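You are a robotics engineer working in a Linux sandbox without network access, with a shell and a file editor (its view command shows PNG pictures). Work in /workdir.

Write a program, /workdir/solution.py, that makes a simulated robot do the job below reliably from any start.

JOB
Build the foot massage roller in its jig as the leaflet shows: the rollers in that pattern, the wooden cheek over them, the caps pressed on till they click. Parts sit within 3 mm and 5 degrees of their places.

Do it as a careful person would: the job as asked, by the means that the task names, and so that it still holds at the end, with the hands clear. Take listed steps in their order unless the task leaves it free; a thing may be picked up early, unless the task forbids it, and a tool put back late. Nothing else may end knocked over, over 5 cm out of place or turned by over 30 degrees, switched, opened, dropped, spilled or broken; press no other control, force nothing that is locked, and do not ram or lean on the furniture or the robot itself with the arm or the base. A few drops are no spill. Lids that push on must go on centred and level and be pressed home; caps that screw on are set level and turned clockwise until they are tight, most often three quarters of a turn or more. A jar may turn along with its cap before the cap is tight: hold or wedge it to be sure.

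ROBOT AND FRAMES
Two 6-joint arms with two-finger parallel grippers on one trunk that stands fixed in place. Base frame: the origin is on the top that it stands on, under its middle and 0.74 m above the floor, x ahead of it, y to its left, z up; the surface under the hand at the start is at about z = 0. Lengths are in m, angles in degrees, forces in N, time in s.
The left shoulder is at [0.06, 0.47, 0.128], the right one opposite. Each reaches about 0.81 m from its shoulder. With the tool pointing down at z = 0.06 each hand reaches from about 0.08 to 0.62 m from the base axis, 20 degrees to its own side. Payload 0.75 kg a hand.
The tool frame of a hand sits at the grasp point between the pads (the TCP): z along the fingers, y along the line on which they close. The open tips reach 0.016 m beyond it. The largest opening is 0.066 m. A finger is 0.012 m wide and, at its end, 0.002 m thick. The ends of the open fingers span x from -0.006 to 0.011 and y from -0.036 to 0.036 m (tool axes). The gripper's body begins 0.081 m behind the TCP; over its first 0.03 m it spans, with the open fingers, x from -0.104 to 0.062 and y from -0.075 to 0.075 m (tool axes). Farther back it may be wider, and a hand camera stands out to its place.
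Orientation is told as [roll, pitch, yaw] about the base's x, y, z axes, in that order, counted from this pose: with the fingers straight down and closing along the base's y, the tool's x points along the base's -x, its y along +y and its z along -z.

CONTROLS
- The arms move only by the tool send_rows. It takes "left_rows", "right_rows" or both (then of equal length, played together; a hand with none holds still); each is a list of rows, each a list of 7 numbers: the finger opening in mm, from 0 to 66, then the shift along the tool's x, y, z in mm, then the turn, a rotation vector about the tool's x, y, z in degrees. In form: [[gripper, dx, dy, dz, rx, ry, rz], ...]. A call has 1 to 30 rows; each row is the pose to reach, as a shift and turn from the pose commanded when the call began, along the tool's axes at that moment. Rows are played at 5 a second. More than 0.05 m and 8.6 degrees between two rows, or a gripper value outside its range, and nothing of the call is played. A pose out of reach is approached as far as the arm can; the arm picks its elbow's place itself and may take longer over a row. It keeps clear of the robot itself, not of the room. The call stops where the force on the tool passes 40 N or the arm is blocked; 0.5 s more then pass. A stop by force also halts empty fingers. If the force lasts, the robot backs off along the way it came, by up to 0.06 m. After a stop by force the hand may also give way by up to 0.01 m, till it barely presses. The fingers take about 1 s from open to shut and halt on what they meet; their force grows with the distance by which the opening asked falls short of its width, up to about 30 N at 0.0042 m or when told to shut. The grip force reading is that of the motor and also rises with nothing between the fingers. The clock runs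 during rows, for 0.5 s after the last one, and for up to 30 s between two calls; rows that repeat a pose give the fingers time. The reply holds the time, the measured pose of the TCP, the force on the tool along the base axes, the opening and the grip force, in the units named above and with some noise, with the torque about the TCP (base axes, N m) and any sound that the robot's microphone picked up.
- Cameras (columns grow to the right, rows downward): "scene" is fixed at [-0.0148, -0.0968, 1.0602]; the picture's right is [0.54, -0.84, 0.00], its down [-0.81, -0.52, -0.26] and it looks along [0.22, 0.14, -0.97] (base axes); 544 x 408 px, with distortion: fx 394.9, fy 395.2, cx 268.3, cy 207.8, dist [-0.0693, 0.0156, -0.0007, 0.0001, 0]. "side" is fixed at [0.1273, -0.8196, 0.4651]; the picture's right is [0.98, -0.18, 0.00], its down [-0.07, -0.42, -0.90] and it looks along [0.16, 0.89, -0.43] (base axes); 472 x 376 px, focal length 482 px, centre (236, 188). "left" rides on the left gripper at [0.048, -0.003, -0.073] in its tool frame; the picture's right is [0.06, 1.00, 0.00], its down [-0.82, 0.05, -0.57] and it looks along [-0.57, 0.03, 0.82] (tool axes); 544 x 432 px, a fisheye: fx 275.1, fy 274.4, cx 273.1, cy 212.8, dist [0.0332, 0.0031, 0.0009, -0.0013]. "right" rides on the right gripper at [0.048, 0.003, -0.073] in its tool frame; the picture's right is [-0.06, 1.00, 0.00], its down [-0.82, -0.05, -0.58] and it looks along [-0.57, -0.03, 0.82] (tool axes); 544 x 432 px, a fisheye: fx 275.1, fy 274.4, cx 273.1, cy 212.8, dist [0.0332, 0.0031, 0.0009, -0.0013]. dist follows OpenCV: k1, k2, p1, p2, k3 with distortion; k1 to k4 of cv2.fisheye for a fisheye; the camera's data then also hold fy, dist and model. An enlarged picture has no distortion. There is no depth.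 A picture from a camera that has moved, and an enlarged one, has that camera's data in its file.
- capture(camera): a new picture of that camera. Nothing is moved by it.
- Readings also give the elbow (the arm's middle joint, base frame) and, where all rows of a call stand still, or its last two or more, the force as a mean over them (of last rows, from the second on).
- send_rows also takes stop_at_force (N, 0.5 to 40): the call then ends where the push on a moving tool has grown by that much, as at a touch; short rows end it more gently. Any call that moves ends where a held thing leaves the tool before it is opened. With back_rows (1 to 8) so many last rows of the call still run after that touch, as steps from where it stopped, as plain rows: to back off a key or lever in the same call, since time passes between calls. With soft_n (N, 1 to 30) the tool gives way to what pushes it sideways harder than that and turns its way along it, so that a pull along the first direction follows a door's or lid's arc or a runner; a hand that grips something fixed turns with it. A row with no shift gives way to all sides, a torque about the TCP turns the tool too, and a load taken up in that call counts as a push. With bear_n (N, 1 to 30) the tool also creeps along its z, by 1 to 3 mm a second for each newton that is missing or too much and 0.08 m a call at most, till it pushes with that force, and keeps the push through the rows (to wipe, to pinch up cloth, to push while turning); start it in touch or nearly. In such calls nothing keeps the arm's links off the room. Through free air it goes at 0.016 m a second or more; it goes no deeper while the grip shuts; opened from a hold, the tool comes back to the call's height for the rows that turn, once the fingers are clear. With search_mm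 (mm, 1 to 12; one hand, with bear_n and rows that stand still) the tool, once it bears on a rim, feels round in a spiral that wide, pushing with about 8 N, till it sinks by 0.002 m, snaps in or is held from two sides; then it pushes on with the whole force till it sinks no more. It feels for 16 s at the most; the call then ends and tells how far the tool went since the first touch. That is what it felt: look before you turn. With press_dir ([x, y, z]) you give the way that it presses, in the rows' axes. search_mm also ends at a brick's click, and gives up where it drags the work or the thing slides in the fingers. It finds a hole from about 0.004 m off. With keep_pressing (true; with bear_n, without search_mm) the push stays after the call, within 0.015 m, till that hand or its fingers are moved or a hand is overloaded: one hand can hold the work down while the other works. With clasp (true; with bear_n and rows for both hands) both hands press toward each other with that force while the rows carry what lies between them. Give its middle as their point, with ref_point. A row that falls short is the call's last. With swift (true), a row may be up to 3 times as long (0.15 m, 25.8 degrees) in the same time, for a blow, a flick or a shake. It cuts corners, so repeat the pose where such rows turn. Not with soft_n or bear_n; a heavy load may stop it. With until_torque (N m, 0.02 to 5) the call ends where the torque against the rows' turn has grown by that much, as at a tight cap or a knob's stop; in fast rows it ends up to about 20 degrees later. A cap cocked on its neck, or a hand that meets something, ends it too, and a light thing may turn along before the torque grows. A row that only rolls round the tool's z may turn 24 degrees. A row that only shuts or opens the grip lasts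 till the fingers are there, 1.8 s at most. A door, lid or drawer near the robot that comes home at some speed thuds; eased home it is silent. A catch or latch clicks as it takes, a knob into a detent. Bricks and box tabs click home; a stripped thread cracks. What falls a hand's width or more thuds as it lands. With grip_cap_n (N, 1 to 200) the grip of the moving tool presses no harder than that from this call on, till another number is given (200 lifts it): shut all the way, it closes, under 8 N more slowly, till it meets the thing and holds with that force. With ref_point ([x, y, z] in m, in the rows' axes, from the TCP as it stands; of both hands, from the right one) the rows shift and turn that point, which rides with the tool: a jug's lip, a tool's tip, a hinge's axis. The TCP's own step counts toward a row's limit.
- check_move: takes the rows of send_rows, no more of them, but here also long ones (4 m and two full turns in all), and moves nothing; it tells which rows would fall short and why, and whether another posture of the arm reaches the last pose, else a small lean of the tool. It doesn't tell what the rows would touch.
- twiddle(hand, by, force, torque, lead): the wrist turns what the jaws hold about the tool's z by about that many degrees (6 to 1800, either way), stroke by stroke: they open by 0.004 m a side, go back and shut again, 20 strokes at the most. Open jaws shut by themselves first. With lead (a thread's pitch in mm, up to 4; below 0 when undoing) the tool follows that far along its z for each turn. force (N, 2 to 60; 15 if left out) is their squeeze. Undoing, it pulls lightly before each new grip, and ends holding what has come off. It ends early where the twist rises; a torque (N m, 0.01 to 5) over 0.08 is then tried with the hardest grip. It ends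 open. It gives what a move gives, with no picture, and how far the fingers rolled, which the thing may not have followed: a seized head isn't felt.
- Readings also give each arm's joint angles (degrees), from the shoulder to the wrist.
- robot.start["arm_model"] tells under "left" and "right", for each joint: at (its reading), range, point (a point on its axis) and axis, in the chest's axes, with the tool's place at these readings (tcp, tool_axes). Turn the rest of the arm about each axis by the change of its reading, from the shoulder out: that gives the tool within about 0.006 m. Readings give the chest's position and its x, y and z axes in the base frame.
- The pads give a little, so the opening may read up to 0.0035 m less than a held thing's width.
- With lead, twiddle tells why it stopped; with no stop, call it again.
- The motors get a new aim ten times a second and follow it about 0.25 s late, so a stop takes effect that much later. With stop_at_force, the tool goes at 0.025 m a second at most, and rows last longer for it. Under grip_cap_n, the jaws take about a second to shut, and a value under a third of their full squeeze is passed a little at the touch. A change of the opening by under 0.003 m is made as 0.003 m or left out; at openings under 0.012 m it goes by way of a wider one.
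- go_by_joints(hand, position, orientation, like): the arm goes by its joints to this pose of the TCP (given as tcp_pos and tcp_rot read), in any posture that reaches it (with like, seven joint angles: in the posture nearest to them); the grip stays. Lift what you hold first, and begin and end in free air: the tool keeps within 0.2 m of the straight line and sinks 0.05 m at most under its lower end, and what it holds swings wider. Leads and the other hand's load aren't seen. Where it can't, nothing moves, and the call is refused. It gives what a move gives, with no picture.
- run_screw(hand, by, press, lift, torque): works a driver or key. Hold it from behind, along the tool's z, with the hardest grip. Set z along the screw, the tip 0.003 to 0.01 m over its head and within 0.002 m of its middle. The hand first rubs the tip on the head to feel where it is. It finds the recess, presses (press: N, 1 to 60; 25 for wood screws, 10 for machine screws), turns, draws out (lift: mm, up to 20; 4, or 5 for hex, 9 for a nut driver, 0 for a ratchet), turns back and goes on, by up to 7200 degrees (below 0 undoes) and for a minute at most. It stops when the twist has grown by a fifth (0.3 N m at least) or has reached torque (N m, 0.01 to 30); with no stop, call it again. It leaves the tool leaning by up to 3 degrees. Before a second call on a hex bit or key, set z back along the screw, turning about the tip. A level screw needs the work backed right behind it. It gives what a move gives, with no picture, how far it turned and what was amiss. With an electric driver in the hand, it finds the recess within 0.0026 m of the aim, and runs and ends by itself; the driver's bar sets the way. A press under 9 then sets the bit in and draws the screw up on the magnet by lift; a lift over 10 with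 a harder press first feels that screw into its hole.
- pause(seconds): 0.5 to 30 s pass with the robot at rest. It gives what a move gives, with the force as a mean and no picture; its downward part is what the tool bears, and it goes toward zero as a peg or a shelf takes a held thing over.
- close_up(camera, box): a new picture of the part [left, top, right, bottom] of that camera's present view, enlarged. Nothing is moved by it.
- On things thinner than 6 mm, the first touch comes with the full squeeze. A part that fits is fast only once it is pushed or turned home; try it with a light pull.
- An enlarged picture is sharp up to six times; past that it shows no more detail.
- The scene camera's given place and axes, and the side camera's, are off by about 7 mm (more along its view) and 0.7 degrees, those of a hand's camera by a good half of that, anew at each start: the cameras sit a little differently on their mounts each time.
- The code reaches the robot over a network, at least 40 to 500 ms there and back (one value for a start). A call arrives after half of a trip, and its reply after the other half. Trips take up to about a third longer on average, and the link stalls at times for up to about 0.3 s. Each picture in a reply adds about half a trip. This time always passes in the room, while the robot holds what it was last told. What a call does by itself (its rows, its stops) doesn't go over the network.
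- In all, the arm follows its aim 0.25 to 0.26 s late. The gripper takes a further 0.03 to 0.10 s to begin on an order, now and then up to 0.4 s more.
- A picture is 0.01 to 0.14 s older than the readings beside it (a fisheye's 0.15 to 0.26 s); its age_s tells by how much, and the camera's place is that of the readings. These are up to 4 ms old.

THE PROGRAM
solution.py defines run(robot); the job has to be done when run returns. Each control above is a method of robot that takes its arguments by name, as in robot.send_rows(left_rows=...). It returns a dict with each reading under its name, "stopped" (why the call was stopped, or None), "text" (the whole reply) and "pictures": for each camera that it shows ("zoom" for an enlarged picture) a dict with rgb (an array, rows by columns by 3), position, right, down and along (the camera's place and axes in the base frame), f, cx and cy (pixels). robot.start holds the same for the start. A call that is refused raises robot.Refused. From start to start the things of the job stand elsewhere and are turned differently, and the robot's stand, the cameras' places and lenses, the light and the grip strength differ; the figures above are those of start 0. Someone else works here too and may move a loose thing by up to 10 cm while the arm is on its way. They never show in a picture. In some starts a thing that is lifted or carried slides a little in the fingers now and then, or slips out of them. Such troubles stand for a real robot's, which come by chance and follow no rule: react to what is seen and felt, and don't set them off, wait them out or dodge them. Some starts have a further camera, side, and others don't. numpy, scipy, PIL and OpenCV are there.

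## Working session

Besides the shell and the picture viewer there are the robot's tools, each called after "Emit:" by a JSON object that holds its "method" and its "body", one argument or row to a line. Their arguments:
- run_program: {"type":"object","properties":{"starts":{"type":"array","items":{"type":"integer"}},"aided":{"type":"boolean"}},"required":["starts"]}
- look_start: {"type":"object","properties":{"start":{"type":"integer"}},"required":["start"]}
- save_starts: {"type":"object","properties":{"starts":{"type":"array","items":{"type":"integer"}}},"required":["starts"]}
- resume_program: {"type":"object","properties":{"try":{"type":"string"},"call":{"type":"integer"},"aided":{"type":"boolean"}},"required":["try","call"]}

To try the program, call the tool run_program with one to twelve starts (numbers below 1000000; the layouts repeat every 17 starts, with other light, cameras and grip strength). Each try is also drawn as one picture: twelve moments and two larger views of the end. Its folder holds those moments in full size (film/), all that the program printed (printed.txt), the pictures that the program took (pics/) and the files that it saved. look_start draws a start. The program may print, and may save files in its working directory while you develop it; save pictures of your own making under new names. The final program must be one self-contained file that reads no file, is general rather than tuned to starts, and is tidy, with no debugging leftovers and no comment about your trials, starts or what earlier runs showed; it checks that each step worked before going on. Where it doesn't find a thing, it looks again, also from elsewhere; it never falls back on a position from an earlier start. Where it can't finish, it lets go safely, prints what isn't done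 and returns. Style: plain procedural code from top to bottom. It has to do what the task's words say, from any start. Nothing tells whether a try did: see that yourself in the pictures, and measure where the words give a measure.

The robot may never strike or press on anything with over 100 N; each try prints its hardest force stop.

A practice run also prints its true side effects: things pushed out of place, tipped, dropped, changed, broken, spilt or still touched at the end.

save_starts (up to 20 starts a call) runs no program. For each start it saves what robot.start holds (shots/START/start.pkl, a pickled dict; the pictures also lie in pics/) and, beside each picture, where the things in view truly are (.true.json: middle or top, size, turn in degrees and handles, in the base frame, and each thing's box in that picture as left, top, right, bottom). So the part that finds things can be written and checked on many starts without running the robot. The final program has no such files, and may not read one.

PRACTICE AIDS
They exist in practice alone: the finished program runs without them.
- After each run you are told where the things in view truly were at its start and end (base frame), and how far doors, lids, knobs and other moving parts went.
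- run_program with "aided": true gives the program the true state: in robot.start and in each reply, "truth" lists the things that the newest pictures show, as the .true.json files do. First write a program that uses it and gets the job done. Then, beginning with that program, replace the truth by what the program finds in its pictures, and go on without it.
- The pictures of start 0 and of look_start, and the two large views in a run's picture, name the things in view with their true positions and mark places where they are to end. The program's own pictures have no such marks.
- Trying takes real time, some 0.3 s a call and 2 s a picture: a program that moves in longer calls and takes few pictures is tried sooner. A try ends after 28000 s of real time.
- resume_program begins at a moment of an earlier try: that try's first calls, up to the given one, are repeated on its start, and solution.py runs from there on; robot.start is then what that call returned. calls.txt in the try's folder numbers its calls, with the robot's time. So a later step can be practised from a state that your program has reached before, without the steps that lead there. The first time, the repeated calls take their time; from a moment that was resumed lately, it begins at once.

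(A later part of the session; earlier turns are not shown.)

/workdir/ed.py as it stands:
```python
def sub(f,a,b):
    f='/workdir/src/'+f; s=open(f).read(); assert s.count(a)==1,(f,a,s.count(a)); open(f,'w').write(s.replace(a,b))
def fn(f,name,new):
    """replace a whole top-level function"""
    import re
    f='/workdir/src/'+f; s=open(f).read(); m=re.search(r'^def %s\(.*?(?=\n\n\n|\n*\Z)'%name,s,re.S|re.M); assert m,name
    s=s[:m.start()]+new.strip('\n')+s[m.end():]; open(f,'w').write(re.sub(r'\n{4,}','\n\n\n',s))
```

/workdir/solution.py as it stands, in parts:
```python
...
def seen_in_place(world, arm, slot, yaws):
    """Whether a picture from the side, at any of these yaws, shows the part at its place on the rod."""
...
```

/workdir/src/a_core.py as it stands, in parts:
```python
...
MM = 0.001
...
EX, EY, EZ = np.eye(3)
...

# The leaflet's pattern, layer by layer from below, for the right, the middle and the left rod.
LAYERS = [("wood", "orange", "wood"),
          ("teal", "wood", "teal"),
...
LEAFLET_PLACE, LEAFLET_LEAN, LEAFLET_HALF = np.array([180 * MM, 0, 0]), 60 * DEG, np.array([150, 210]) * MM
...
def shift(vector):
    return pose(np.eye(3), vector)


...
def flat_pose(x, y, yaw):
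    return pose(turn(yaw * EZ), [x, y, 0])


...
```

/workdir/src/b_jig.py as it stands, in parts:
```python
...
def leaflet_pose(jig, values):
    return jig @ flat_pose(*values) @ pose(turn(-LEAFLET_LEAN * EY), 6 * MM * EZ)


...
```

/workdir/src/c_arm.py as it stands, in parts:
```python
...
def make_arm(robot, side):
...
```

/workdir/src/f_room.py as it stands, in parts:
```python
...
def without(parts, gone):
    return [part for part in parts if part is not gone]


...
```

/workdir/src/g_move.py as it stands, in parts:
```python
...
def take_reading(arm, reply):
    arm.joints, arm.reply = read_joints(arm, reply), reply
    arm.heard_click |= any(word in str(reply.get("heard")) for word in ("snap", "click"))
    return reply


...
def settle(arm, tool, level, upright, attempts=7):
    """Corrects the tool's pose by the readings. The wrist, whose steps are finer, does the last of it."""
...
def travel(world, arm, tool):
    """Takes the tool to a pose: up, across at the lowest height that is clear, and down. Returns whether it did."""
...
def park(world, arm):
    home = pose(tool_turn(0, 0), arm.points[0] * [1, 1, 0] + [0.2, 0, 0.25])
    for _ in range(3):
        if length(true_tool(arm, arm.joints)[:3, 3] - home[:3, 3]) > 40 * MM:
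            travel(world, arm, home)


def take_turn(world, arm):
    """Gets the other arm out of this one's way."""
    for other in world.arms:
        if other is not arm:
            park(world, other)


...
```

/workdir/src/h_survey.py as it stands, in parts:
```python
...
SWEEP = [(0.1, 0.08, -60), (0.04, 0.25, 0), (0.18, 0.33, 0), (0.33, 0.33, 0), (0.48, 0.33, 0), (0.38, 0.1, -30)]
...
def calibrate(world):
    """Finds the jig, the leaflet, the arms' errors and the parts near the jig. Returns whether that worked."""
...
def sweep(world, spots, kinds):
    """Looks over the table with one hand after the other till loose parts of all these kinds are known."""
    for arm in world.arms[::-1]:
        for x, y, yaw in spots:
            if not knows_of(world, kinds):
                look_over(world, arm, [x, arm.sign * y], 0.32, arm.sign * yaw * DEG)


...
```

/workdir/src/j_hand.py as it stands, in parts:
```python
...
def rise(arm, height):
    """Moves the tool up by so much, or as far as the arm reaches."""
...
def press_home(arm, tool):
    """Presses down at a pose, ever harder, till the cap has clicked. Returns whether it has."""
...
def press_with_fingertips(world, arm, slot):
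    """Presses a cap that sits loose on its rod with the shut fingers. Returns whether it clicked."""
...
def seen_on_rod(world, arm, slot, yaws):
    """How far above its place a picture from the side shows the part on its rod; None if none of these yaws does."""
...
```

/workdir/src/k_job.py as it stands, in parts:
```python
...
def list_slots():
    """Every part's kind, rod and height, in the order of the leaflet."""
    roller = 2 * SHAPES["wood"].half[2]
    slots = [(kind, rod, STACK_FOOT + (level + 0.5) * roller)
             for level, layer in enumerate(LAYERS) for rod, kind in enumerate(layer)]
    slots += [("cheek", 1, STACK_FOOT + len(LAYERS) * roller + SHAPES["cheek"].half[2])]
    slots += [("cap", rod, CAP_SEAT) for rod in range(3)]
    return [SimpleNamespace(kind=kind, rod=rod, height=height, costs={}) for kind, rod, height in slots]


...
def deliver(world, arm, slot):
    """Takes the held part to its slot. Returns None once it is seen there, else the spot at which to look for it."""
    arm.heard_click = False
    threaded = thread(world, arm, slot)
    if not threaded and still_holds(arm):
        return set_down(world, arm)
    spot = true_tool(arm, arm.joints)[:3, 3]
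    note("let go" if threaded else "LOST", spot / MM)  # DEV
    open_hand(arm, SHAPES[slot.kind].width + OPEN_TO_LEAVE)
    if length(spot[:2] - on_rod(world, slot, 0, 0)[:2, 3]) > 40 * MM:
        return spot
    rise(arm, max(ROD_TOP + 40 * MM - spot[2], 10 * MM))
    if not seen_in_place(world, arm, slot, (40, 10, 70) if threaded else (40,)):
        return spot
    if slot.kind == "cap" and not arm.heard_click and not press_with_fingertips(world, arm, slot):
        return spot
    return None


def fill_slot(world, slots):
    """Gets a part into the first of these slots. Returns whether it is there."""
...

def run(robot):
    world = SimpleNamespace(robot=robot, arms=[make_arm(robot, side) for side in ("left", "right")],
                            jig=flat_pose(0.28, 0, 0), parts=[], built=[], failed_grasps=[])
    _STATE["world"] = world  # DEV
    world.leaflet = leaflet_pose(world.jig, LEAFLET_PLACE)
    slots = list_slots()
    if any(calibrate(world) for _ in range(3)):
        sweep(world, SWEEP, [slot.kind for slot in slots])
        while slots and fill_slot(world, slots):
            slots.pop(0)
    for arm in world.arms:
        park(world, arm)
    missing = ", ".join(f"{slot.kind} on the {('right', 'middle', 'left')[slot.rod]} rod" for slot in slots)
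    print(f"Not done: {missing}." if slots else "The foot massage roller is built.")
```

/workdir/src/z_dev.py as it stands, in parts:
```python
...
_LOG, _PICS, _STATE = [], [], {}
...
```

```bash
cd /workdir && cat src/g_move.py src/i_plan.py
```

```text
# ---------------------------------------------------------------- moving

def reach(arm, tool, near=None):
    """The joint readings at which the tool truly has this pose, and whether the arm gets there with ease."""
    if near is None:
        offset = tool[:3, 3] - 0.2 * tool[:3, 2] - arm.points[0]
        bearing = np.arctan2(offset[1], offset[0])
        twist = (np.arctan2(-tool[0, 1], tool[1, 1]) - bearing + np.pi) % (2 * np.pi) - np.pi
        near = np.array([bearing * arm.axes[0, 2], 0, 90 * DEG, 0, 85 * DEG, twist * np.sign(arm.axes[5, 2])])
    joints, reached = solve_joints(arm, tool, near)
    joints = joints - joint_errors(arm, joints, arm.errors)
    inside = (abs(joints - arm.limits.mean(1)) < np.ptp(arm.limits, axis=1) / 2 - 4 * DEG).all()
    elbow, roll, wrist = joints[2:5] / DEG
    return joints, reached and inside and elbow > 30 and abs(roll) < 65 and wrist > 20


def motor_aim(arm, joints, direction, push=0.0):
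    """What to command so that soft joints, moving in these directions against friction, stop at these angles.

    With a push (N) the tool then presses down with about that force.
    """
    load = gravity_load(arm, joints) + push * chain(arm, joints)[1][2]
    sag = np.array([0, 0.125, 0.125, 0.4, 0.4, 0]) * load
    friction = np.array([0.17, 0.17 + 0.06 * abs(load[1]), 0.38, 0.14, 0.17, 0.18])
    return joints + (direction * friction - sag) * DEG + arm.trim[0] + direction * arm.trim[1]


def take_reading(arm, reply):
    arm.joints, arm.reply = read_joints(arm, reply), reply
    arm.heard_click |= any(word in str(reply.get("heard")) for word in ("snap", "click"))
    return reply


def play(arm, aims):
    """Commands a list of joint angles, a row each. Returns whether they were played to the end."""
    poses = [chain(arm, arm.aim)[0]]
    for before, after in zip([arm.aim, *aims], aims):
        change = pose_error(chain(arm, after)[0], poses[-1])
        count = int(max(length(change[:3]) / (45 * MM), length(change[3:]) / (7.8 * DEG))) + 1
        poses += [chain(arm, joints)[0] for joints in np.linspace(before, after, count + 1)[1:]]
    for first in range(0, len(poses) - 1, 22):
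        steps = [inverse(poses[first]) @ later for later in poses[first + 1:first + 23]]
        opening = 0 if arm.holds else min(arm.gap / MM, 66)
        rows = [[opening, *step[:3, 3] / MM, *turn_vector(step[:3, :3]) / DEG] for step in steps]
        reply = take_reading(arm, arm.robot.send_rows(**{arm.side + "_rows": np.array(rows).tolist()}))
        if reply["stopped"] or "out of reach" in reply["text"]:
            note("STOP", reply["stopped"], reply["text"][reply["text"].find("out of reach"):][50:140] if not reply["stopped"] else "", arm.joints / DEG)  # DEV
            arm.aim, arm.adrift = motor_aim(arm, arm.joints, 0), True
            return False
    arm.aim = aims[-1]
    return True


def heading(change):
    return np.clip(change / (0.15 * DEG), -1, 1)


def follow(arm, path):
    """Moves through a list of joint readings, leading each joint by its friction."""
    path = np.array([arm.joints, *path])
    directions = heading(path - path[np.maximum(np.arange(len(path)) - 3, 0)])
    return play(arm, [motor_aim(arm, joints, direction) for joints, direction in zip(path[1:], directions[1:])])


def eased(count):
    return (1 - np.cos(np.arange(1, count + 1) * np.pi / count)) / 2


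def joint_leg(arm, start, end):
    change = pose_error(chain(arm, end)[0], chain(arm, start)[0])
    count = int(max(length(change[:3]) / (28 * MM), abs(end - start).max() / (5 * DEG))) + 2
    return [start + share * (end - start) for share in eased(count)]


def glide(arm, tool, stride=12 * MM):
    """Moves the tool to a pose along a straight line."""
    start, path = true_tool(arm, arm.joints), [arm.joints]
    change = pose_error(tool, start)
    for share in eased(int(max(length(change[:3]) / stride, length(change[3:]) / (4 * DEG))) + 2):
        between = pose(turn(share * change[3:]) @ start[:3, :3], start[:3, 3] + share * change[:3])
        path.append(reach(arm, between, path[-1])[0])
    return follow(arm, path[1:])


def settle(arm, tool, level, upright, attempts=7):
    """Corrects the tool's pose by the readings. The wrist, whose steps are finer, does the last of it."""
    goal = reach(arm, tool, arm.joints)[0]
    for attempt in range(attempts):
        miss = pose_error(tool, true_tool(arm, arm.joints))
        if length(miss[:2]) < level and abs(miss[2]) < upright and length(miss[3:]) < 1.5 * DEG:
            note("settled", attempt, miss[:3] / MM, length(miss[3:]) / DEG)  # DEV
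            return
        change = goal - arm.joints
        change[0] *= abs(change[0]) > 0.2 * DEG
        change[1:3] *= abs(miss[2]) > upright or abs(change[1:3]).max() > 0.4 * DEG
        sway = chain(arm, arm.joints)[1][:2]
        left_over = sway @ (goal - arm.joints - change)
        change[3:5] += np.linalg.solve(sway[:, 3:5].T @ sway[:, 3:5] + 0.001 * np.eye(2), sway[:, 3:5].T @ left_over)
        wanted = arm.joints + change
        if not follow(arm, [wanted, wanted]):
            return
        short = np.clip(wanted - arm.joints, -0.5 * DEG, 0.5 * DEG)
        arm.trim = np.clip(arm.trim + 0.22 * np.array([short, short * heading(change)]), -0.4 * DEG, 0.4 * DEG)
    note("not settled", pose_error(tool, true_tool(arm, arm.joints))[:3] / MM, arm.trim.ravel() / DEG)  # DEV


def moving_points(arm):
    """The hand and what it holds, in the tool's frame."""
    if not arm.holds:
        return hand_points(arm.gap)
    return np.vstack([hand_points(arm.gap), apply(arm.holds.pose, SHAPES[arm.holds.kind].points)])


def lifted(arm, joints, height):
    """Postures that take the tool up to a height: straight up as far as the arm reaches, then from the shoulder."""
    tool, postures = true_tool(arm, joints), [joints]
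    for up in np.arange(height - tool[2, 3], 5 * MM, -30 * MM):
        raised, reached = reach(arm, shift(up * EZ) @ tool, joints)
        if reached:
            postures.append(raised)
            break
    place = true_tool(arm, postures[-1])[:3, 3]
    if place[2] < height - 5 * MM:
        tip_back = (height - place[2]) / max(length((place - arm.points[1])[:2]), 0.25)
        postures.append(postures[-1] - [0, tip_back, 0, 0, 0, 0])
    return postures


def travel(world, arm, tool):
    """Takes the tool to a pose: up, across at the lowest height that is clear, and down. Returns whether it did."""
    blocks, points, routes = obstacles(world), moving_points(arm), []

    def space(joints):
        place = true_tool(arm, joints)
        return place[:3, 3], min(clearance(apply(place, points), blocks), arm_room(arm, joints, arm.gap, blocks))

    goal = reach(arm, tool)[0]
    ends = [space(arm.joints), space(goal)]
    for height in (0.1, 0.16, 0.21, 0.25, 0.3, 0.35):
        corners = lifted(arm, arm.joints, height) + lifted(arm, goal, height)[::-1]
        path = [joints for a, b in zip(corners, corners[1:]) for joints in joint_leg(arm, a, b)]
        lack, touches = 0, False
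        for place, free in map(space, path):
            wanted = min(at_end - 2 * MM + 0.2 * length(place - end) for end, at_end in ends)
            lack += max(0, min(wanted, 20 * MM) - free)
            touches |= free < min(wanted - 6 * MM, 4 * MM)
        if not touches:
            routes.append((lack + 0.02 * height, path))
        if lack == 0:
            break
    note("no route", arm.joints / DEG, goal / DEG) if not routes else None  # DEV
    arrived = bool(routes) and follow(arm, min(routes, key=lambda route: route[0])[1])
    if arm.adrift and arrived:
        retake_command(arm)
    return arrived


def retake_command(arm):
    """After a stop the commanded pose is unknown; an absolute move sets it anew."""
    tool = chain(arm, arm.aim)[0]
    orientation = Rotation.from_matrix(tool[:3, :3] @ TOOL_DOWN).as_euler("xyz", degrees=True)
    try:
        take_reading(arm, arm.robot.go_by_joints(hand=arm.side, position=tool[:3, 3].tolist(),
                                                 orientation=orientation.tolist()))
        arm.adrift = False
    except arm.robot.Refused:
        pass


def park(world, arm):
    home = pose(tool_turn(0, 0), arm.points[0] * [1, 1, 0] + [0.2, 0, 0.25])
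    for _ in range(3):
        if length(true_tool(arm, arm.joints)[:3, 3] - home[:3, 3]) > 40 * MM:
            travel(world, arm, home)


def take_turn(world, arm):
    """Gets the other arm out of this one's way."""
    for other in world.arms:
        if other is not arm:
            park(world, other)


def look(arm, spot=None, radius=0.0):
    """A picture by the hand's camera once the arm is at rest; with a spot, enlarged round it."""
    take_reading(arm, arm.robot.pause(seconds=0.5))
    if spot is None:
        picture = dict(arm.robot.capture(camera=arm.side)["pictures"][arm.side])
    else:
        whole = arm.robot.start["pictures"][arm.side]
        seen = apply(inverse(true_tool(arm, arm.joints) @ arm.mount @ nudge(arm.errors[12:])), spot)
        size = np.array(whole["rgb"].shape[1::-1])
        half = np.clip(whole["f"] * radius / length(seen), 45, 200)
        centre = np.clip(project(whole, seen), half, size - half)
        box = np.round([*centre - half, *centre + half]).astype(int).tolist()
        picture = dict(arm.robot.close_up(camera=arm.side, box=box)["pictures"]["zoom"])
    picture.update(camera=arm.side, arm=arm, joints=arm.joints, told=camera_pose(picture))
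    picture["eye"] = true_eye(picture, arm.errors)
    keep(picture)  # DEV
    return picture

# ---------------------------------------------------------------- planning a grasp

GRIP_POINT = np.array([3, 0, 11]) * MM
GRASP_LEANS = np.array([-135, -65, -55, -45, -30, -15, 0, 10, 20, 30, 40, 45, 55, 65, 135]) * DEG
ALL_ROUND = np.arange(0, 360, 15) * DEG
OPEN_TO_TAKE, OPEN_TO_LEAVE, HOVER = 16 * MM, 10 * MM, 45 * MM
DETOUR = 100


def strain(joints):
    """How awkward a posture is: stretched, rolled at the forearm, straight or far turned at the wrist."""
    elbow, roll, wrist, twist = joints[2:] / DEG
    return max(0, 55 - elbow) / 10 + (roll / 30) ** 2 + max(0, 35 - wrist) / 10 + (twist / 110) ** 2


def room(tool, gap, blocks, at_tips=1 * MM):
    """The space round the hand beyond what it needs: little at the fingertips, more at the body."""
    points = hand_points(gap)
    tips = points[:, 2] > -5 * MM
    return min(clearance(apply(tool, points[tips]), blocks) - at_tips,
               clearance(apply(tool, points[~tips]), blocks) - 7 * MM)


def ground_lack(world, tool, gap):
    """How far the hand has to rise to clear the ground."""
    margins = np.interp(hand_points(gap)[:, 2], [-40 * MM, 0], [8 * MM, 2.5 * MM])
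    points = apply(tool, hand_points(gap))
    return (ground(world, points) + margins - points[:, 2]).max()


def way_up(rotation):
    """The steepest direction in which the fingers slide along what lies between them."""
    return unit(EZ - rotation[:, 1] * rotation[2, 1])


def grasp_pose(world, part, rotation, depth):
    """The tool, so turned, as low round a part as the ground allows, and how much higher than wished that is.

    The ground is taken to lie by depth under where it is thought to be.
    """
    up = way_up(rotation)
    tool = pose(rotation, part.pose[:3, 3] - 3 * MM * up - rotation @ GRIP_POINT)
    lack = max(0, ground_lack(world, tool, SHAPES[part.kind].width + OPEN_TO_TAKE) - depth) / up[2]
    return shift(lack * up) @ tool, lack


def part_frames(part):
    """The ways to count a part's axes: y level where it is round, and either end as the top where both will do."""
    frame = part.pose[:3, :3]
    if part.kind != "cheek":
        level = unit(np.cross(EZ, frame[:, 2]) + 1e-6 * np.cross(frame[:, 2], EX))
        frame = np.stack([np.cross(level, frame[:, 2]), level, frame[:, 2]], 1)
    return [frame] if part.kind == "cap" else [frame, frame @ turn(np.pi * EY)]


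def on_rod(world, slot, yaw, height):
    """The pose of a part on its rod's axis, with its middle at a height."""
    return world.jig @ pose(turn(yaw * EZ), rod_foot(slot.rod) + height * EZ)


def plan_fitting(world, arm, slot, held, yaws=None):
    """The best way to put a held part on its rod: (cost, the part's yaw, the height at which to let go)."""
    form, blocks, best = SHAPES[slot.kind], obstacles(world), (DETOUR, None, None)
    above, at_tips = ROD_TOP + form.half[2] + 22 * MM, (-2 if slot.kind == "cap" else 1) * MM
    for yaw in yaws or ((0, np.pi) if slot.kind == "cheek" else ALL_ROUND):
        joints, reached = reach(arm, on_rod(world, slot, yaw, above) @ inverse(held))
        if not reached or strain(joints) > best[0]:
            continue
        lowest = above
        for height in np.arange(slot.height, above, 6 * MM)[::-1]:
            if room(on_rod(world, slot, yaw, height) @ inverse(held), form.width + OPEN_TO_LEAVE, blocks, at_tips) < 0:
                break
            lowest = height
        cost = strain(joints) + ((lowest - slot.height) / (40 * MM)) ** 2
        threaded = lowest <= max(slot.height, ROD_TOP - 20 * MM)
        if threaded and cost < best[0]:
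            joints, reached = reach(arm, on_rod(world, slot, yaw, lowest) @ inverse(held), joints)
            if reached and arm_room(arm, joints, form.width, blocks) > 5 * MM:
                best = (cost, yaw, lowest)
    return best


def fitting_cost(world, arm, slot, lean):
    """What a grasp with this lean to the part's axis costs at the rod, or by way of setting the part down."""
    if (arm.side, lean) not in slot.costs:
        rotation = tool_turn(90 * DEG, lean).T
        held = pose(rotation, GRIP_POINT + rotation[:, 2] * (SHAPES[slot.kind].half[2] - 10 * MM))
        cost = plan_fitting(world, arm, slot, held)[0] if abs(lean) < 60 * DEG else DETOUR
        left_tilted = abs(lean - np.clip(lean, -30 * DEG, 45 * DEG)) / DEG
        slot.costs[arm.side, lean] = cost if cost < DETOUR else DETOUR + left_tilted / 2
    return slot.costs[arm.side, lean]


def alike(a, b, distance, angle):
    return length(a[:3, 3] - b[:3, 3]) < distance and np.sum(a[:3, :3] * b[:3, :3]) > 1 + 2 * np.cos(angle)


def grasp_options(world, part, slot, present):
    """The grasps that the ground allows, cheapest first: (cost, arm, the part's axes, the tool's pose).

    A cap is best taken with a lean, since the camera then sees it from the side.
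    """
    depth = np.clip(sunk(world, part.kind, part.pose), -1.5 * MM, 1.5 * MM) - 1 * MM * (part.kind == "cap")
    options = []
    for frame in part_frames(part):
        for lean in GRASP_LEANS:
            for yaw in (90 * DEG, -90 * DEG) if part.kind == "cheek" else ALL_ROUND:
                rotation = frame @ tool_turn(yaw, lean)
                if -rotation[2, 2] < np.cos(52 * DEG) or abs(rotation[2, 1]) > 0.3:
                    continue
                tool, lack = grasp_pose(world, part, rotation, depth)
                if lack > 8.5 * MM:
                    continue
                cost = 4 * abs(rotation[2, 1]) + (lean / (40 * DEG)) ** 2 + lack / (5 * MM)
                cost += 2 * (part.kind == "cap" and lean < 15 * DEG)
                cost += 5 * sum(alike(tool, failed, 30 * MM, 25 * DEG) for failed in world.failed_grasps)
                cost += 2 * (present is not None and not alike(tool, present, 80 * MM, 10 * DEG))
                options += [(cost + fitting_cost(world, arm, slot, lean), arm, frame, tool) for arm in world.arms
                            if length(tool[:3, 3] - arm.points[1]) < 0.72]
    return sorted(options, key=lambda option: option[0])


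def plan_grasp(world, part, slot, present=None):
    """The best grasp of a part, or None. One that is like the tool's present pose is preferred."""
    blocks, gap, best = obstacles(world, part), SHAPES[part.kind].width + OPEN_TO_TAKE, None
    for cost, arm, frame, tool in grasp_options(world, part, slot, present):
        if best and cost > best.cost:
            break
        near_foot = length((tool[:3, 3] - arm.points[0])[:2]) < 0.16
        hover = shift(HOVER * (-tool[:3, 2] if near_foot else way_up(tool[:3, :3]))) @ tool
        free = min(room(tool, gap, blocks), room((tool + hover) / 2, gap, blocks), room(hover, gap, blocks))
        if free < 1 * MM:
            continue
        joints, reached = reach(arm, tool)
        cost += strain(joints) / 2 + max(0, 12 * MM - free) / (3 * MM)
        if not reached or (best and cost > best.cost):
            continue
        above, reached = reach(arm, hover, joints)
        free = min(arm_room(arm, joints, gap, blocks), arm_room(arm, above, gap, blocks) - 6 * MM)
        cost += max(0, 10 * MM - free) / (1.5 * MM)
        if reached and free > -4 * MM and (not best or cost < best.cost):
            best = SimpleNamespace(cost=cost, arm=arm, tool=tool, hover=hover,
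                                   held=inverse(tool) @ pose(frame, part.pose[:3, 3]))
    return best


def plan_set_down(world, arm):
    """Yields tool poses, the best first, that set the held part down on the mat, as upright as can be."""
    held, blocks, options = arm.holds, obstacles(world), []
    form, axis = SHAPES[held.kind], held.pose[:3, 2]
    lean = np.clip(np.arctan2(-axis[0], -axis[2]), -30 * DEG, 45 * DEG)
    gap = form.width + OPEN_TO_TAKE
    for spot in apply(world.jig, [[x * MM, y * MM, 0] for x in range(-90, 111, 40) for y in range(-320, 321, 40)]):
        free = clearance(spot[None] + 20 * MM * EZ, blocks) - form.width / 2
        distance = length((spot - arm.points[0])[:2])
        if free > 8 * MM and 0.25 < distance < 0.56:
            for yaw in ALL_ROUND[::2]:
                rotation = tool_turn(yaw, lean)
                tool = pose(rotation, spot - rotation @ held.pose[:3, 3])
                tool[2, 3] += MAT_TOP + 1 * MM - apply(tool @ held.pose, form.points)[:, 2].min()
                tool[2, 3] += max(0, ground_lack(world, tool, gap) - 1.5 * MM)
                joints, reached = reach(arm, tool)
                if reached:
                    cost = strain(joints) + max(0, 35 * MM - free) / (8 * MM) + length(spot - world.jig[:3, 3]) / 0.3
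                    options.append((cost, tool, joints))
    for _, tool, joints in sorted(options, key=lambda option: option[0]):
        round_part = clearance(apply(tool @ held.pose, form.points), blocks)
        if min(room(tool, gap, blocks), arm_room(arm, joints, gap, blocks), round_part) > 6 * MM:
            if reach(arm, shift(HOVER * EZ) @ tool, joints)[1]:
                yield tool
```

```bash
cd /workdir && cat src/h_find.py src/h_survey.py; cat dev.py t23.py t24.py t30.py
```

```text
# ---------------------------------------------------------------- finding parts

def hide_fixtures(world, picture):
    """Marks the parts of a picture in which the fingers or anything fixed or built cover the table."""
    hide_fingers(picture, picture["arm"])
    blocks = fixtures(world) + [part_block(part.kind, part.pose) for part in world.built]
    for to_block, half, radius in blocks:
        corners = box_surface(-half - 1e-6, half + 1e-6, 30 * MM)
        points = apply(inverse(to_block @ picture["eye"]), corners[:, None] + ring(0, radius, 12, ANY)[:, :3]).reshape(-1, 3)
        points = points[points[:, 2] > 0.3 * length(points)]
        if len(points) > 2:
            hide(picture, points)


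def blobs(world, picture):
    """Places where something of a part's size and hue stands out from the table: (contrast, kind, pose)."""
    step, eye = 2 * MM, picture["eye"][:3, 3]
    half = 0.36 if picture.get("model") else 0.14
    window = shift([*(eye + (0.3 if picture.get("model") else 1) * eye[2] / -picture["eye"][2, 2] * picture["eye"][:3, 2])[:2], 0])
    colours, valid, places = seen_from_above(picture, inverse(picture["eye"]) @ window, (half, half), 20 * MM, step)
    places = apply(window, places)
    valid &= (abs(apply(inverse(world.jig), places)[..., :2]) < BENCH_HALF).all(-1)
    valid &= length((places - eye)[..., :2]) < 1.4 * eye[2]
    logs = np.log(colours + 12)
    found = []
    for kind in ("wood", "teal", "cap", "cheek"):
        likeness = np.where(valid, cv2.GaussianBlur(logs @ -SHAPES[kind].cue.astype(np.float32), (0, 0), 1), np.nan)
        if kind == "cheek":
            inner = np.array([[x, y, 0] for x in (-15, 15) for y in (-70, -25, 25, 70)]) * MM
            outer = np.array([[x, y, 0] for x in (-38, 38) for y in (-70, -25, 25, 70)] + [[x, y, 0] for x in (-12, 12) for y in (-102, 102)]) * MM
            yaws = np.arange(0, 180, 10) * DEG
        else:
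            inner = ring(0, SHAPES[kind].width * 0.3, 6, ANY)[:, :3]
            outer, yaws = ring(0, SHAPES[kind].width * 0.9, 12, ANY)[:, :3], [0]
        padded, scores = np.pad(likeness, 60, constant_values=np.nan), []
        stride = 2 if kind == "cheek" else 1
        for yaw in yaws:
            levels = []
            for offsets, fill, rank in ((inner, -9, 0.35), (outer, 9, 0.6)):
                stack = [padded[60 + row:, 60 + column:][:len(likeness):stride, :len(likeness):stride]
                         for column, row, _ in np.round(offsets @ turn(-yaw * EZ) / step).astype(int)]
                levels.append(np.sort(np.nan_to_num(stack, nan=fill), 0)[int(rank * len(stack))])
            scores.append(cv2.GaussianBlur(np.maximum(levels[0] - levels[1], 0), (0, 0), 1.5))
        best, turned = np.max(scores, 0), np.argmax(scores, 0)
        peaks = (best == cv2.dilate(best, np.ones((15, 15)))) & (best > 0.08)
        for row, column in zip(*np.nonzero(peaks)):
            found.append((best[row, column], kind, pose(turn(yaws[turned[row, column]] * EZ), places[row * stride, column * stride])))
    return sorted(found, key=lambda blob: -blob[0])


def colour_of(picture, kind, to_camera):
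    """The part's median colour, as logarithms of red, green and blue."""
    points = silhouette(SHAPES[kind].points, to_camera, 24, ANY)[:, :3]
    pixels = project(picture, apply(to_camera, np.vstack([points * 0.55, points * 0.75])))
    return np.log(np.median(sample(picture, pixels, 0.8), 0) + 4)


def in_view(picture, kind, place):
    to_camera = inverse(picture["eye"]) @ place
    points = silhouette(SHAPES[kind].points, to_camera, 24, ANY)[:, :3]
    return in_picture(picture, project(picture, apply(to_camera, points))).mean()


def sunk(world, kind, place):
    """How far a pose puts the part's lowest point under the ground."""
    points = apply(place, SHAPES[kind].points)
    return (ground(world, points) - points[:, 2]).max()


def fit_loose(world, picture, kind, guess, tilt, widest):
    """Refines the pose of a part on the table, whose tilt may be so far off: (its merit, the pose)."""
    level = shift(guess[:3, 3])
    spread = np.array([6 * MM, 6 * MM, 2 * MM, tilt, tilt, 12 * DEG])
    seen, share = fit_part(picture, kind, inverse(picture["eye"]) @ level, inverse(level) @ guess, spread, widest)
    found = picture["eye"] @ seen
    depth, sight = sunk(world, kind, found), unit(picture["eye"][:3, 3] - found[:3, 3])
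    found[:3, 3] += sight / sight[2] * np.clip(depth - np.clip(depth, -1.5 * MM, 1.5 * MM), -3 * MM, 6 * MM)
    return share - 0.08 * (found[2, 2] < 0.7), found


def resting(world, picture, kind, rotation, spot):
    """The poses in which a part, so turned, rests on the mat or the table along the line of sight to a spot."""
    sight, poses = picture["eye"][:3, 3] - spot, []
    for floor in (MAT_TOP, 0.0):
        middle = spot + sight / sight[2] * (floor - (SHAPES[kind].points @ rotation[2]).min() - spot[2])
        if floor in ground(world, ring(middle, 6 * MM, 8, ANY)[:, :3]):
            poses.append(pose(rotation, middle))
    return poses


def examine(world, picture, kind, place, hopeless=0.0, enough=0.95):
    """The pose near a place, standing, leaning or lying, that explains the picture best: (its merit, the pose)."""
    spot, guesses = place[:3, 3], []
    if place[2, 2] < np.cos(2 * DEG):
        guesses.append((place, 6 * DEG, 4 * MM))
    for upright in resting(world, picture, kind, swing(place[:3, 2], EZ) @ place[:3, :3], spot):
        guesses += [(upright, 0.05 * DEG, 7 * MM), (upright, 0.05 * DEG, 3 * MM)]
        if np.ptp(ground(world, apply(upright, SHAPES[kind].points * 1.15))) > 0:
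            guesses.append((upright, (4 if kind == "cheek" else 14) * DEG, 7 * MM))
    if kind != "cheek":
        guesses += [(lying, 12 * DEG, 7 * MM) for yaw in np.arange(0, 360, 45) * DEG
                    for lying in resting(world, picture, kind, turn(yaw * EZ) @ turn(85 * DEG * EX), spot)]
    if kind == "cap":
        guesses += [(upset, 0.05 * DEG, 7 * MM) for upset in resting(world, picture, kind, turn(np.pi * EX), spot)]
    best = (0.0, place)
    for tried, guess in enumerate(guesses):
        best = max(best, fit_loose(world, picture, kind, *guess), key=lambda fit: fit[0])
        if best[0] > enough or (tried and best[0] < hopeless):
            return best
    found = best[1]
    guesses = [(found, 0.05 * DEG if abs(found[2, 2]) > np.cos(1 * DEG) else 4 * DEG, 2.5 * MM)]
    if abs(found[2, 2]) < 0.5:
        up, level = found[2, :3], unit(np.cross(found[2, :3], EZ))
        changes = [pose(turn(flip * up), along * MM * EZ) for along in (-6, 0, 6) for flip in (0, np.pi)]
        changes = changes * (kind == "cap") + [pose(turn(tilt * DEG * level), np.zeros(3)) for tilt in (-16, 16)]
        guesses += [(found @ change, 8 * DEG, 4 * MM) for change in changes]
    return max(best, *(fit_loose(world, picture, kind, *guess) for guess in guesses), key=lambda fit: fit[0])


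def examine_closely(world, picture, part):
    """Like examine, starting from places all round the part's if that gives no good fit."""
    best = (0.0, part.pose)
    for offset in [np.zeros(3), *ring(0, 9 * MM, 6, ANY)[:, :3]]:
        best = max(best, examine(world, picture, part.kind, shift(offset) @ part.pose), key=lambda fit: fit[0])
        if best[0] > 0.8:
            break
    return best


def identify(world, picture, kind, place):
    """The part that a blob is, judged by hue and outline, or None."""
    if in_view(picture, kind, place) < (0.5 if kind == "cheek" else 0.8):
        return None
    red, green, blue = colour_of(picture, kind, inverse(picture["eye"]) @ place)
    hues = {"wood": (red - green, -0.05, 0.43), "orange": (red - blue, 0.95, 9), "teal": (red - green, -9, -0.4),
            "cap": (abs(red - blue), 0, 0.45), "cheek": (red - green, 0.05, 0.6)}
    best = None
    for name in ("wood", "orange") if kind == "wood" else (kind,):
        hue, low, high = hues[name]
        doubt = 1.5 * max(low - hue, hue - high, 0)
        if doubt < 0.25:
            merit, found = examine(world, picture, name, place, 0.28, 0.9)
            if merit - doubt > (best.merit if best else 0.68):
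                best = SimpleNamespace(kind=name, pose=found, merit=merit - doubt,
                                       distance=length(found[:3, 3] - picture["eye"][:3, 3]))
    return best


def overlaps(part, point):
    return clearance(point[None], [part_block(part.kind, part.pose)]) < 5 * MM


def survey(world, picture):
    """Brings the list of loose parts up to date with a picture. A part's merit grows with each sighting."""
    hide_fixtures(world, picture)
    sightings = []
    for contrast, kind, place in sorted(blobs(world, picture), key=lambda blob: blob[1] == "cap"):
        if contrast > (0.42 if kind == "cap" else 0.17) and not any(overlaps(part, place[:3, 3]) for part in sightings):
            part = identify(world, picture, kind, place)
            if part and not any(overlaps(other, part.pose[:3, 3]) for other in sightings):
                sightings.append(part)
    for known in world.parts:
        away = known.pose[:3, 3] - picture["eye"][:3, 3]
        again = [part for part in sightings if part.kind == known.kind and length((part.pose - known.pose)[:2, 3]) < 22 * MM]
        if again:
            sightings = without(sightings, again[0])
            known.merit = min(known.merit + again[0].merit, 2.5)
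            if again[0].distance < max(1.1 * known.distance, 0.27):
                known.pose, known.distance = again[0].pose, again[0].distance
        elif in_view(picture, known.kind, known.pose) > 0.95 and length(away[:2]) < -away[2]:
            known.merit -= 0.7
    world.parts = [part for part in world.parts if part.merit > 0] + sightings

# ---------------------------------------------------------------- getting to know the table

# Views of the jig for the right arm: the tool's x, y, z from the jig in mm, its yaw and lean in degrees.
JIG_VIEWS = [(-25, -300, 200, 90, 0), (-20, -110, 215, 130, 0), (-15, -100, 210, 90, 0), (-15, -75, 215, 70, 22),
             (-25, -105, 215, 0, 0), (-110, -160, 215, 55, -14), (-135, -150, 160, 40, 0)]
# Spots on the left half of the table, each with the tool's yaw in degrees: the usual sweep, and a wider one.
SWEEP = [(0.1, 0.08, -60), (0.04, 0.25, 0), (0.18, 0.33, 0), (0.33, 0.33, 0), (0.48, 0.33, 0), (0.38, 0.1, -30)]
WIDE_SWEEP = [(0.3, 0.02, -90), (0.36, 0.2, 40), (0.58, 0.25, -40), (0.55, 0.5, 0), (0.3, 0.52, 40), (0.2, 0.2, -90),
              (-0.02, 0.15, -130)]


def view_pose(world, arm, spot, distance, yaw, slant=0.0):
    """A clear pose in reach from which the camera sees a spot beyond the fingers, or None."""
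    blocks = obstacles(world)
    for lean in sorted(np.arange(-24, 49, 12) * DEG, key=lambda lean: abs(lean - slant - DEG)):
        for turned in np.array([0, 30, -30]) * DEG:
            rotation = tool_turn(yaw + turned, lean)
            tool = pose(rotation, spot - rotation @ (arm.mount[:3, 3] + distance * turn(-7 * DEG * EY) @ EZ))
            if tool[2, 3] > 80 * MM and clearance(apply(tool, moving_points(arm)), blocks) > 25 * MM:
                joints, reached = reach(arm, tool)
                if reached and arm_room(arm, joints, arm.gap, blocks) > 10 * MM:
                    return tool
    return None


def go_to_view(world, arm, spot, distance, yaw, slant=0.0):
    tool = view_pose(world, arm, np.array(spot), distance, yaw, slant)
    if tool is None:
        return False
    take_turn(world, arm)
    return travel(world, arm, tool)


def scene_picture(world):
    picture = dict(world.robot.capture(camera="scene")["pictures"]["scene"])
    picture.update(camera="scene", arm=None, told=camera_pose(picture), eye=camera_pose(picture))
    return picture


def glimpse_jig(world, picture):
    """Takes the jig's rough place from one picture. Returns whether it shows there."""
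    seen, share = locate_jig(picture, inverse(picture["eye"]) @ world.jig)
    note("glimpse", share)  # DEV
    if share > 0.45:
        found = picture["eye"] @ seen
        world.jig = flat_pose(*found[:2, 3], turn_vector(found[:3, :3])[2])
        world.leaflet = leaflet_pose(world.jig, LEAFLET_PLACE)
    return share > 0.45


def calibrate(world):
    """Finds the jig, the leaflet, the arms' errors and the parts near the jig. Returns whether that worked."""
    for arm in world.arms:
        arm.errors = np.zeros(18)
        park(world, arm)
    scene, pictures = scene_picture(world), []
    if not glimpse_jig(world, scene) and not any(
            go_to_view(world, arm, world.jig[:3, 3], 0.4, -arm.sign * 60 * DEG, 24 * DEG) and glimpse_jig(world, look(arm))
            for arm in world.arms):
        return False
    for arm in world.arms:
        take_turn(world, arm)
        own = []
        for x, y, z, yaw, lean in JIG_VIEWS:
            view = pose(tool_turn(-arm.sign * yaw * DEG, lean * DEG), np.array([x, -arm.sign * y, z]) * MM)
            travel(world, arm, world.jig @ view)
            own.append(look(arm))
        fit_camera_seat(arm, own)
        pictures += own
    shares = fit_errors(world, [scene, *pictures])
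    note("jig", world.jig[:2, 3] / MM, turn_vector(world.jig[:3, :3])[2] / DEG, np.array(shares))  # DEV
    if np.median(np.reshape(shares[1:], (2, -1)), 1).min() < 0.5:
        return False
    scene["eye"] = true_eye(scene, world.scene_errors)
    for picture in pictures:
        picture["eye"] = true_eye(picture, picture["arm"].errors)
    locate_leaflet(world, [scene, *pictures])
    for picture in pictures:
        survey(world, picture)
    return True


def look_over(world, arm, spot, distance, yaw):
    if go_to_view(world, arm, [*spot[:2], 20 * MM], distance, yaw):
        survey(world, look(arm))


def knows_of(world, kinds):
    return all(sum(part.kind == kind for part in world.parts) >= kinds.count(kind) for kind in kinds)


def sweep(world, spots, kinds):
    """Looks over the table with one hand after the other till loose parts of all these kinds are known."""
    for arm in world.arms[::-1]:
        for x, y, yaw in spots:
            if not knows_of(world, kinds):
                look_over(world, arm, [x, arm.sign * y], 0.32, arm.sign * yaw * DEG)


def look_round(world, spot, kinds):
    """Looks round the spot from which a part has strayed, from more sides while any of these kinds is missing."""
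    arm = min(world.arms, key=lambda arm: length(arm.points[1] - spot))
    bearing = np.arctan2(*(spot - arm.points[1])[1::-1])
    for turned in np.array([0, 70, -70]) * DEG:
        look_over(world, arm, spot, 0.29, bearing + turned)
        if knows_of(world, kinds):
            break
import json,glob,pickle,sys,time
exec(''.join(open(f).read() for f in sorted(glob.glob('/workdir/src/*.py'))))
from mont import mont
np.set_printoptions(suppress=True,linewidth=200,precision=3)
def load(f):
    p=json.load(open(f[:-4]+'.json')); p['rgb']=cv2.imread(f)[:,:,::-1].copy(); return p
def start_of(s): return pickle.load(open(f'/workdir/shots/{s}/start.pkl','rb'))
def truth_of(s): return json.load(open(f'/workdir/shots/{s}/pics/000_scene.true.json'))['things']
def overlay(pic,items,scale=1,im=None):
    if im is None: im=cv2.resize(pic['rgb'][:,:,::-1],None,fx=scale,fy=scale,interpolation=cv2.INTER_CUBIC)
    for T,o in items:
        for u in project(pic,apply(T,o[:,:3])): cv2.circle(im,tuple(int(v) for v in np.clip(((u+.5)*scale-.5)*16,-1e6,1e6)),12,(0,0,255),-1,cv2.LINE_AA,4)
    return im
def kind_of(n): return [k for k,w in(('wood','ridged'),('teal','teal'),('orange','orange'),('cheek','cheek'),('cap','cap')) if w in n][0]
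def run_of(d):
    w,P,L=pickle.load(open(f'/workdir/runs/{d}/state.pkl','rb'))
    FS=[f for f in sorted(glob.glob(f'/workdir/runs/{d}/pics/*.png')) if '/000_' not in f and 'scene' not in f]
    for p,f in zip(P,FS): p['rgb']=cv2.imread(f)[:,:,::-1].copy(); p['file']=f
    return w,P,L
def all_truth(s):
    s%=17; return [(kind_of(t['name']),np.array(t['centre']),t['tilt']) for t in json.load(open(f'/workdir/shots/{s}/pics/000_right.true.json'))['things']]
def marks(p,kind,T,scale,reach=2.5):
    o=part_outline(kind,T,p['f']*MM/length(T[:3,3])>4); px,n=outline_pixels(p,T,o); off,f=find_edges(p,px,n,o[:,9:],reach); ok=in_picture(p,px)
    im=cv2.resize(p['rgb'][:,:,::-1],None,fx=scale,fy=scale,interpolation=cv2.INTER_CUBIC)
    for u,a,b,c in zip(px,off,f,ok):
        if c: cv2.circle(im,tuple(int(v) for v in ((u+.5)*scale-.5)*16),24,(0,255,0) if b and abs(a)<.5*reach else (0,0,255),-1,cv2.LINE_AA,4)
    return im
from t20 import *
import sys
for d in sys.argv[1:] or RUNS:
    w,P,L=run_of(d); TH=all_truth(int(d.split('start')[1])); w.parts=[]; w.built=[]; t0=time.time()
    for p in P[:28]: survey(w,p)
    out=[]; used=set()
    for q in w.parts:
        i=min(range(16),key=lambda i:length(TH[i][1][:2]-q.pose[:2,3])); kk,x,tilt=TH[i]; ft=np.degrees(np.arccos(abs(q.pose[2,2])))
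        if kk!=q.kind or length(x[:2]-q.pose[:2,3])>.015: out.append(f'FP {q.kind} {q.pose[:3,3]} m{q.merit:.2f}'); continue
        used.add(i)
        if abs(ft-tilt)>10 or q.merit<1.5: out.append(f'{kk} tilt {ft:.0f}/{tilt} m{q.merit:.2f}')
    print(d,round(time.time()-t0),'missing',[TH[i][:2] for i in range(16) if i not in used],out)
from t20 import *
import sys
def slots():
    out=[SimpleNamespace(kind=k,rod=r,height=STACK_FOOT+(26*i+13)*MM,costs={}) for i,l in enumerate(LAYERS) for r,k in enumerate(l)]
    out.append(SimpleNamespace(kind='cheek',rod=1,height=.153,costs={}))
    return out+[SimpleNamespace(kind='cap',rod=r,height=.168,costs={}) for r in range(3)]
if __name__=='__main__':
  for d in sys.argv[1:] or RUNS:
    w,P,L=run_of(d); w.parts=[]; w.built=[]; w.failed_grasps=[]
    for p in P[:28]: survey(w,p)
    print(d,w.jig[:2,3]); S=slots()
    for i,s in enumerate(S):
        t0=time.time()
        rods=sorted(q.rod for q in S[i:] if q.kind==s.kind); parts=sorted([p for p in w.parts if p.kind==s.kind and p.merit>.9 or p.kind==s.kind=='cheek'],key=lambda p:p.pose[1,3])
        part=parts[rods.index(s.rod)]
        g=plan_grasp(w,part,s)
        if g:
            tool,lack,held=g.tool,0,g.held; ax=held[:3,2]
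            f=plan_fitting(w,g.arm,s,held)
            print(s.kind,s.rod,part.pose[:2,3],'tilt %.0f'%np.degrees(np.arccos(part.pose[2,2])),g.arm.side,'cost %.1f lean %.0f lack %.1f'%(g.cost,np.degrees(np.arctan2(-ax[0],-ax[2])),lack*1e3),np.degrees(reach(g.arm,tool)[0]).round(),'fit %.1f'%f[0], 'drop %.0f'%((f[2]-s.height)*1e3) if f[2] else '', np.degrees(reach(g.arm,on_rod(w,s,f[1],.2)@inverse(held))[0]).round() if f[2] else '','%.1fs'%(time.time()-t0))
        else: print(s.kind,s.rod,part.pose[:2,3],'NONE')
        w.parts=without(w.parts,part); part.pose=on_rod(w,s,0,s.height); w.built.append(part)
from dev import *
ims=[]
for d in('009_start4','009_start3'):
    w,P,L=run_of(d)
    for p in P:
        if 'slot' in p:
            kind,place=p['slot']; out=[]
            sp=np.repeat([1.5*MM,.3*DEG],3)
            T,sh=fit_part(p,kind,inverse(p['eye'])@place,np.eye(4),sp,3*MM)
            col=colour_of(p,kind,T)
            if kind not in('cheek','cap'):
              for k2 in('wood','teal','orange') if place[2,3]<.12 else ():
                pl=shift(26*MM*EZ)@place
                T2,s2=fit_part(p,k2,inverse(p['eye'])@pl,np.eye(4),sp,3*MM); out.append(round(s2,2))
            print(d[-1],kind,round(place[2,3]*1e3),'%.2f'%sh,'neg',np.array(out),'hue %.2f %.2f'%(col[0]-col[1],col[0]-col[2]))
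            if d[-1]=='3' and (len(ims)<3 or kind in('cheek','cap') or sh<.7) or sh<.62: ims.append(cv2.resize(marks(p,kind,T,1,5),(400,400)))
ims=ims[-8:]; ims+=[ims[0]*0]*(-len(ims)%4)
cv2.imwrite('v/a.png',np.vstack([np.hstack(ims[i:i+4]) for i in range(0,len(ims),4)]))
```

```bash
cd /workdir && python3 - <<'EOF'
from ed import *
sub('k_job.py','''    if not seen_in_place(world, arm, slot, (40, 10, 70) if threaded else (40,)):
        return spot
    if slot.kind == "cap" and not arm.heard_click and not press_with_fingertips(world, arm, slot):
        return spot
    return None''','''    if seen_on_rod(world, arm, slot, (40, 10, 70) if threaded else (40,)) is None:
        return spot
    if slot.kind == "cap" and not arm.heard_click:
        slot.unclicked = not any(press_with_fingertips(world, hand, slot) for hand in (arm, *without(world.arms, arm)))
    return None''')
sub('k_job.py','costs={}) for kind, rod, height in slots]','costs={}, unclicked=False)\n            for kind, rod, height in slots]')
fn('k_job.py','run','''
def run(robot):
    world = SimpleNamespace(robot=robot, arms=[make_arm(robot, side) for side in ("left", "right")],
                            jig=flat_pose(0.28, 0, 0), parts=[], built=[], failed_grasps=[])
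    _STATE["world"] = world  # DEV
    world.leaflet = leaflet_pose(world.jig, LEAFLET_PLACE)
    slots = list_slots()
    empty = list(slots)
    if any(calibrate(world) for _ in range(3)):
        sweep(world, SWEEP, [slot.kind for slot in slots])
        while empty and fill_slot(world, empty):
            empty.pop(0)
    for arm in world.arms:
        park(world, arm)
    faults = [f"no {slot.kind} put on the {ROD_NAMES[slot.rod]} rod" for slot in empty]
    faults += [f"no click from the cap on the {ROD_NAMES[slot.rod]} rod" for slot in slots if slot.unclicked]
    print(f"Not done: {'; '.join(faults)}." if faults else "The foot massage roller is built.")
''')
sub('a_core.py','''# The leaflet's pattern, layer by layer from below, for the right, the middle and the left rod.
''','''# The leaflet's pattern, layer by layer from below, for each of the rods.
ROD_NAMES = ("right", "middle", "left")
''')
sub('j_hand.py','''            take_turn(world, arm)
            arm.gap = 0
            travel(world, arm, shift(25 * MM * EZ) @ tool)
            settle(arm, shift(8 * MM * EZ) @ tool, 1.5 * MM, 3 * MM)
            clicked = press_home(arm, tool)
            rise(arm, 35 * MM)
            return clicked
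    return False''','''            take_turn(world, arm)
            arm.gap, arm.heard_click = 0, False
            if travel(world, arm, shift(25 * MM * EZ) @ tool):
                settle(arm, shift(8 * MM * EZ) @ tool, 1.5 * MM, 3 * MM)
                clicked = press_home(arm, tool)
                rise(arm, 35 * MM)
                return clicked
    return False''')
sub('g_move.py','''        reply = take_reading(arm, arm.robot.send_rows(**{arm.side + "_rows": np.array(rows).tolist()}))
''','''        reply = take_reading(arm, arm.robot.send_rows(**{arm.side + "_rows": np.array(rows).tolist()}))
''')
EOF
cat t20.py; ls runs | tail -30
```

```text
from dev import *
RUNS=['007_start2','007_start4']+[f'008_start{s}' for s in(1,5,11,12,13,14)]
if __name__=='__main__':
  TP={};FP={}; t0=time.time(); n=0
  for d in RUNS:
    w,P,L=run_of(d); TH=all_truth(int(d.split('start')[1])); seen=np.zeros(len(TH),int)
    for p in P:
        hide_fixtures(w,p); n+=1
        for c,k,T in blobs(w,p):
            m=[i for i,(kk,x,_) in enumerate(TH) if (kk==k or kk=='orange' and k=='wood') and length(x[:2]-T[:2,3])<.02]
            if m: TP.setdefault(k,[]).append(c); seen[m[0]]+=1
            else: FP.setdefault(k,[]).append(c)
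    print(d,seen)
  print((time.time()-t0)/n,'s/pic',n)
  for k in TP: print(k,'TP',len(TP[k]),np.percentile(TP[k],[0,2,5,10,50]),'FP',len(FP.get(k,[])),np.percentile(FP.get(k,[0]),[25,50,75,90,100]))
002_start0
003_start0
004_start0
004_start3
005_start0
006_start0
007_start2
007_start4
008_start1
008_start11
008_start12
008_start13
008_start14
008_start5
009_start0
009_start3
009_start4
010_start102
010_start103
010_start104
010_start106
010_start107
010_start109
010_start113
010_start114
010_start115
010_start116
011_start0
012_start0
013_start0
```

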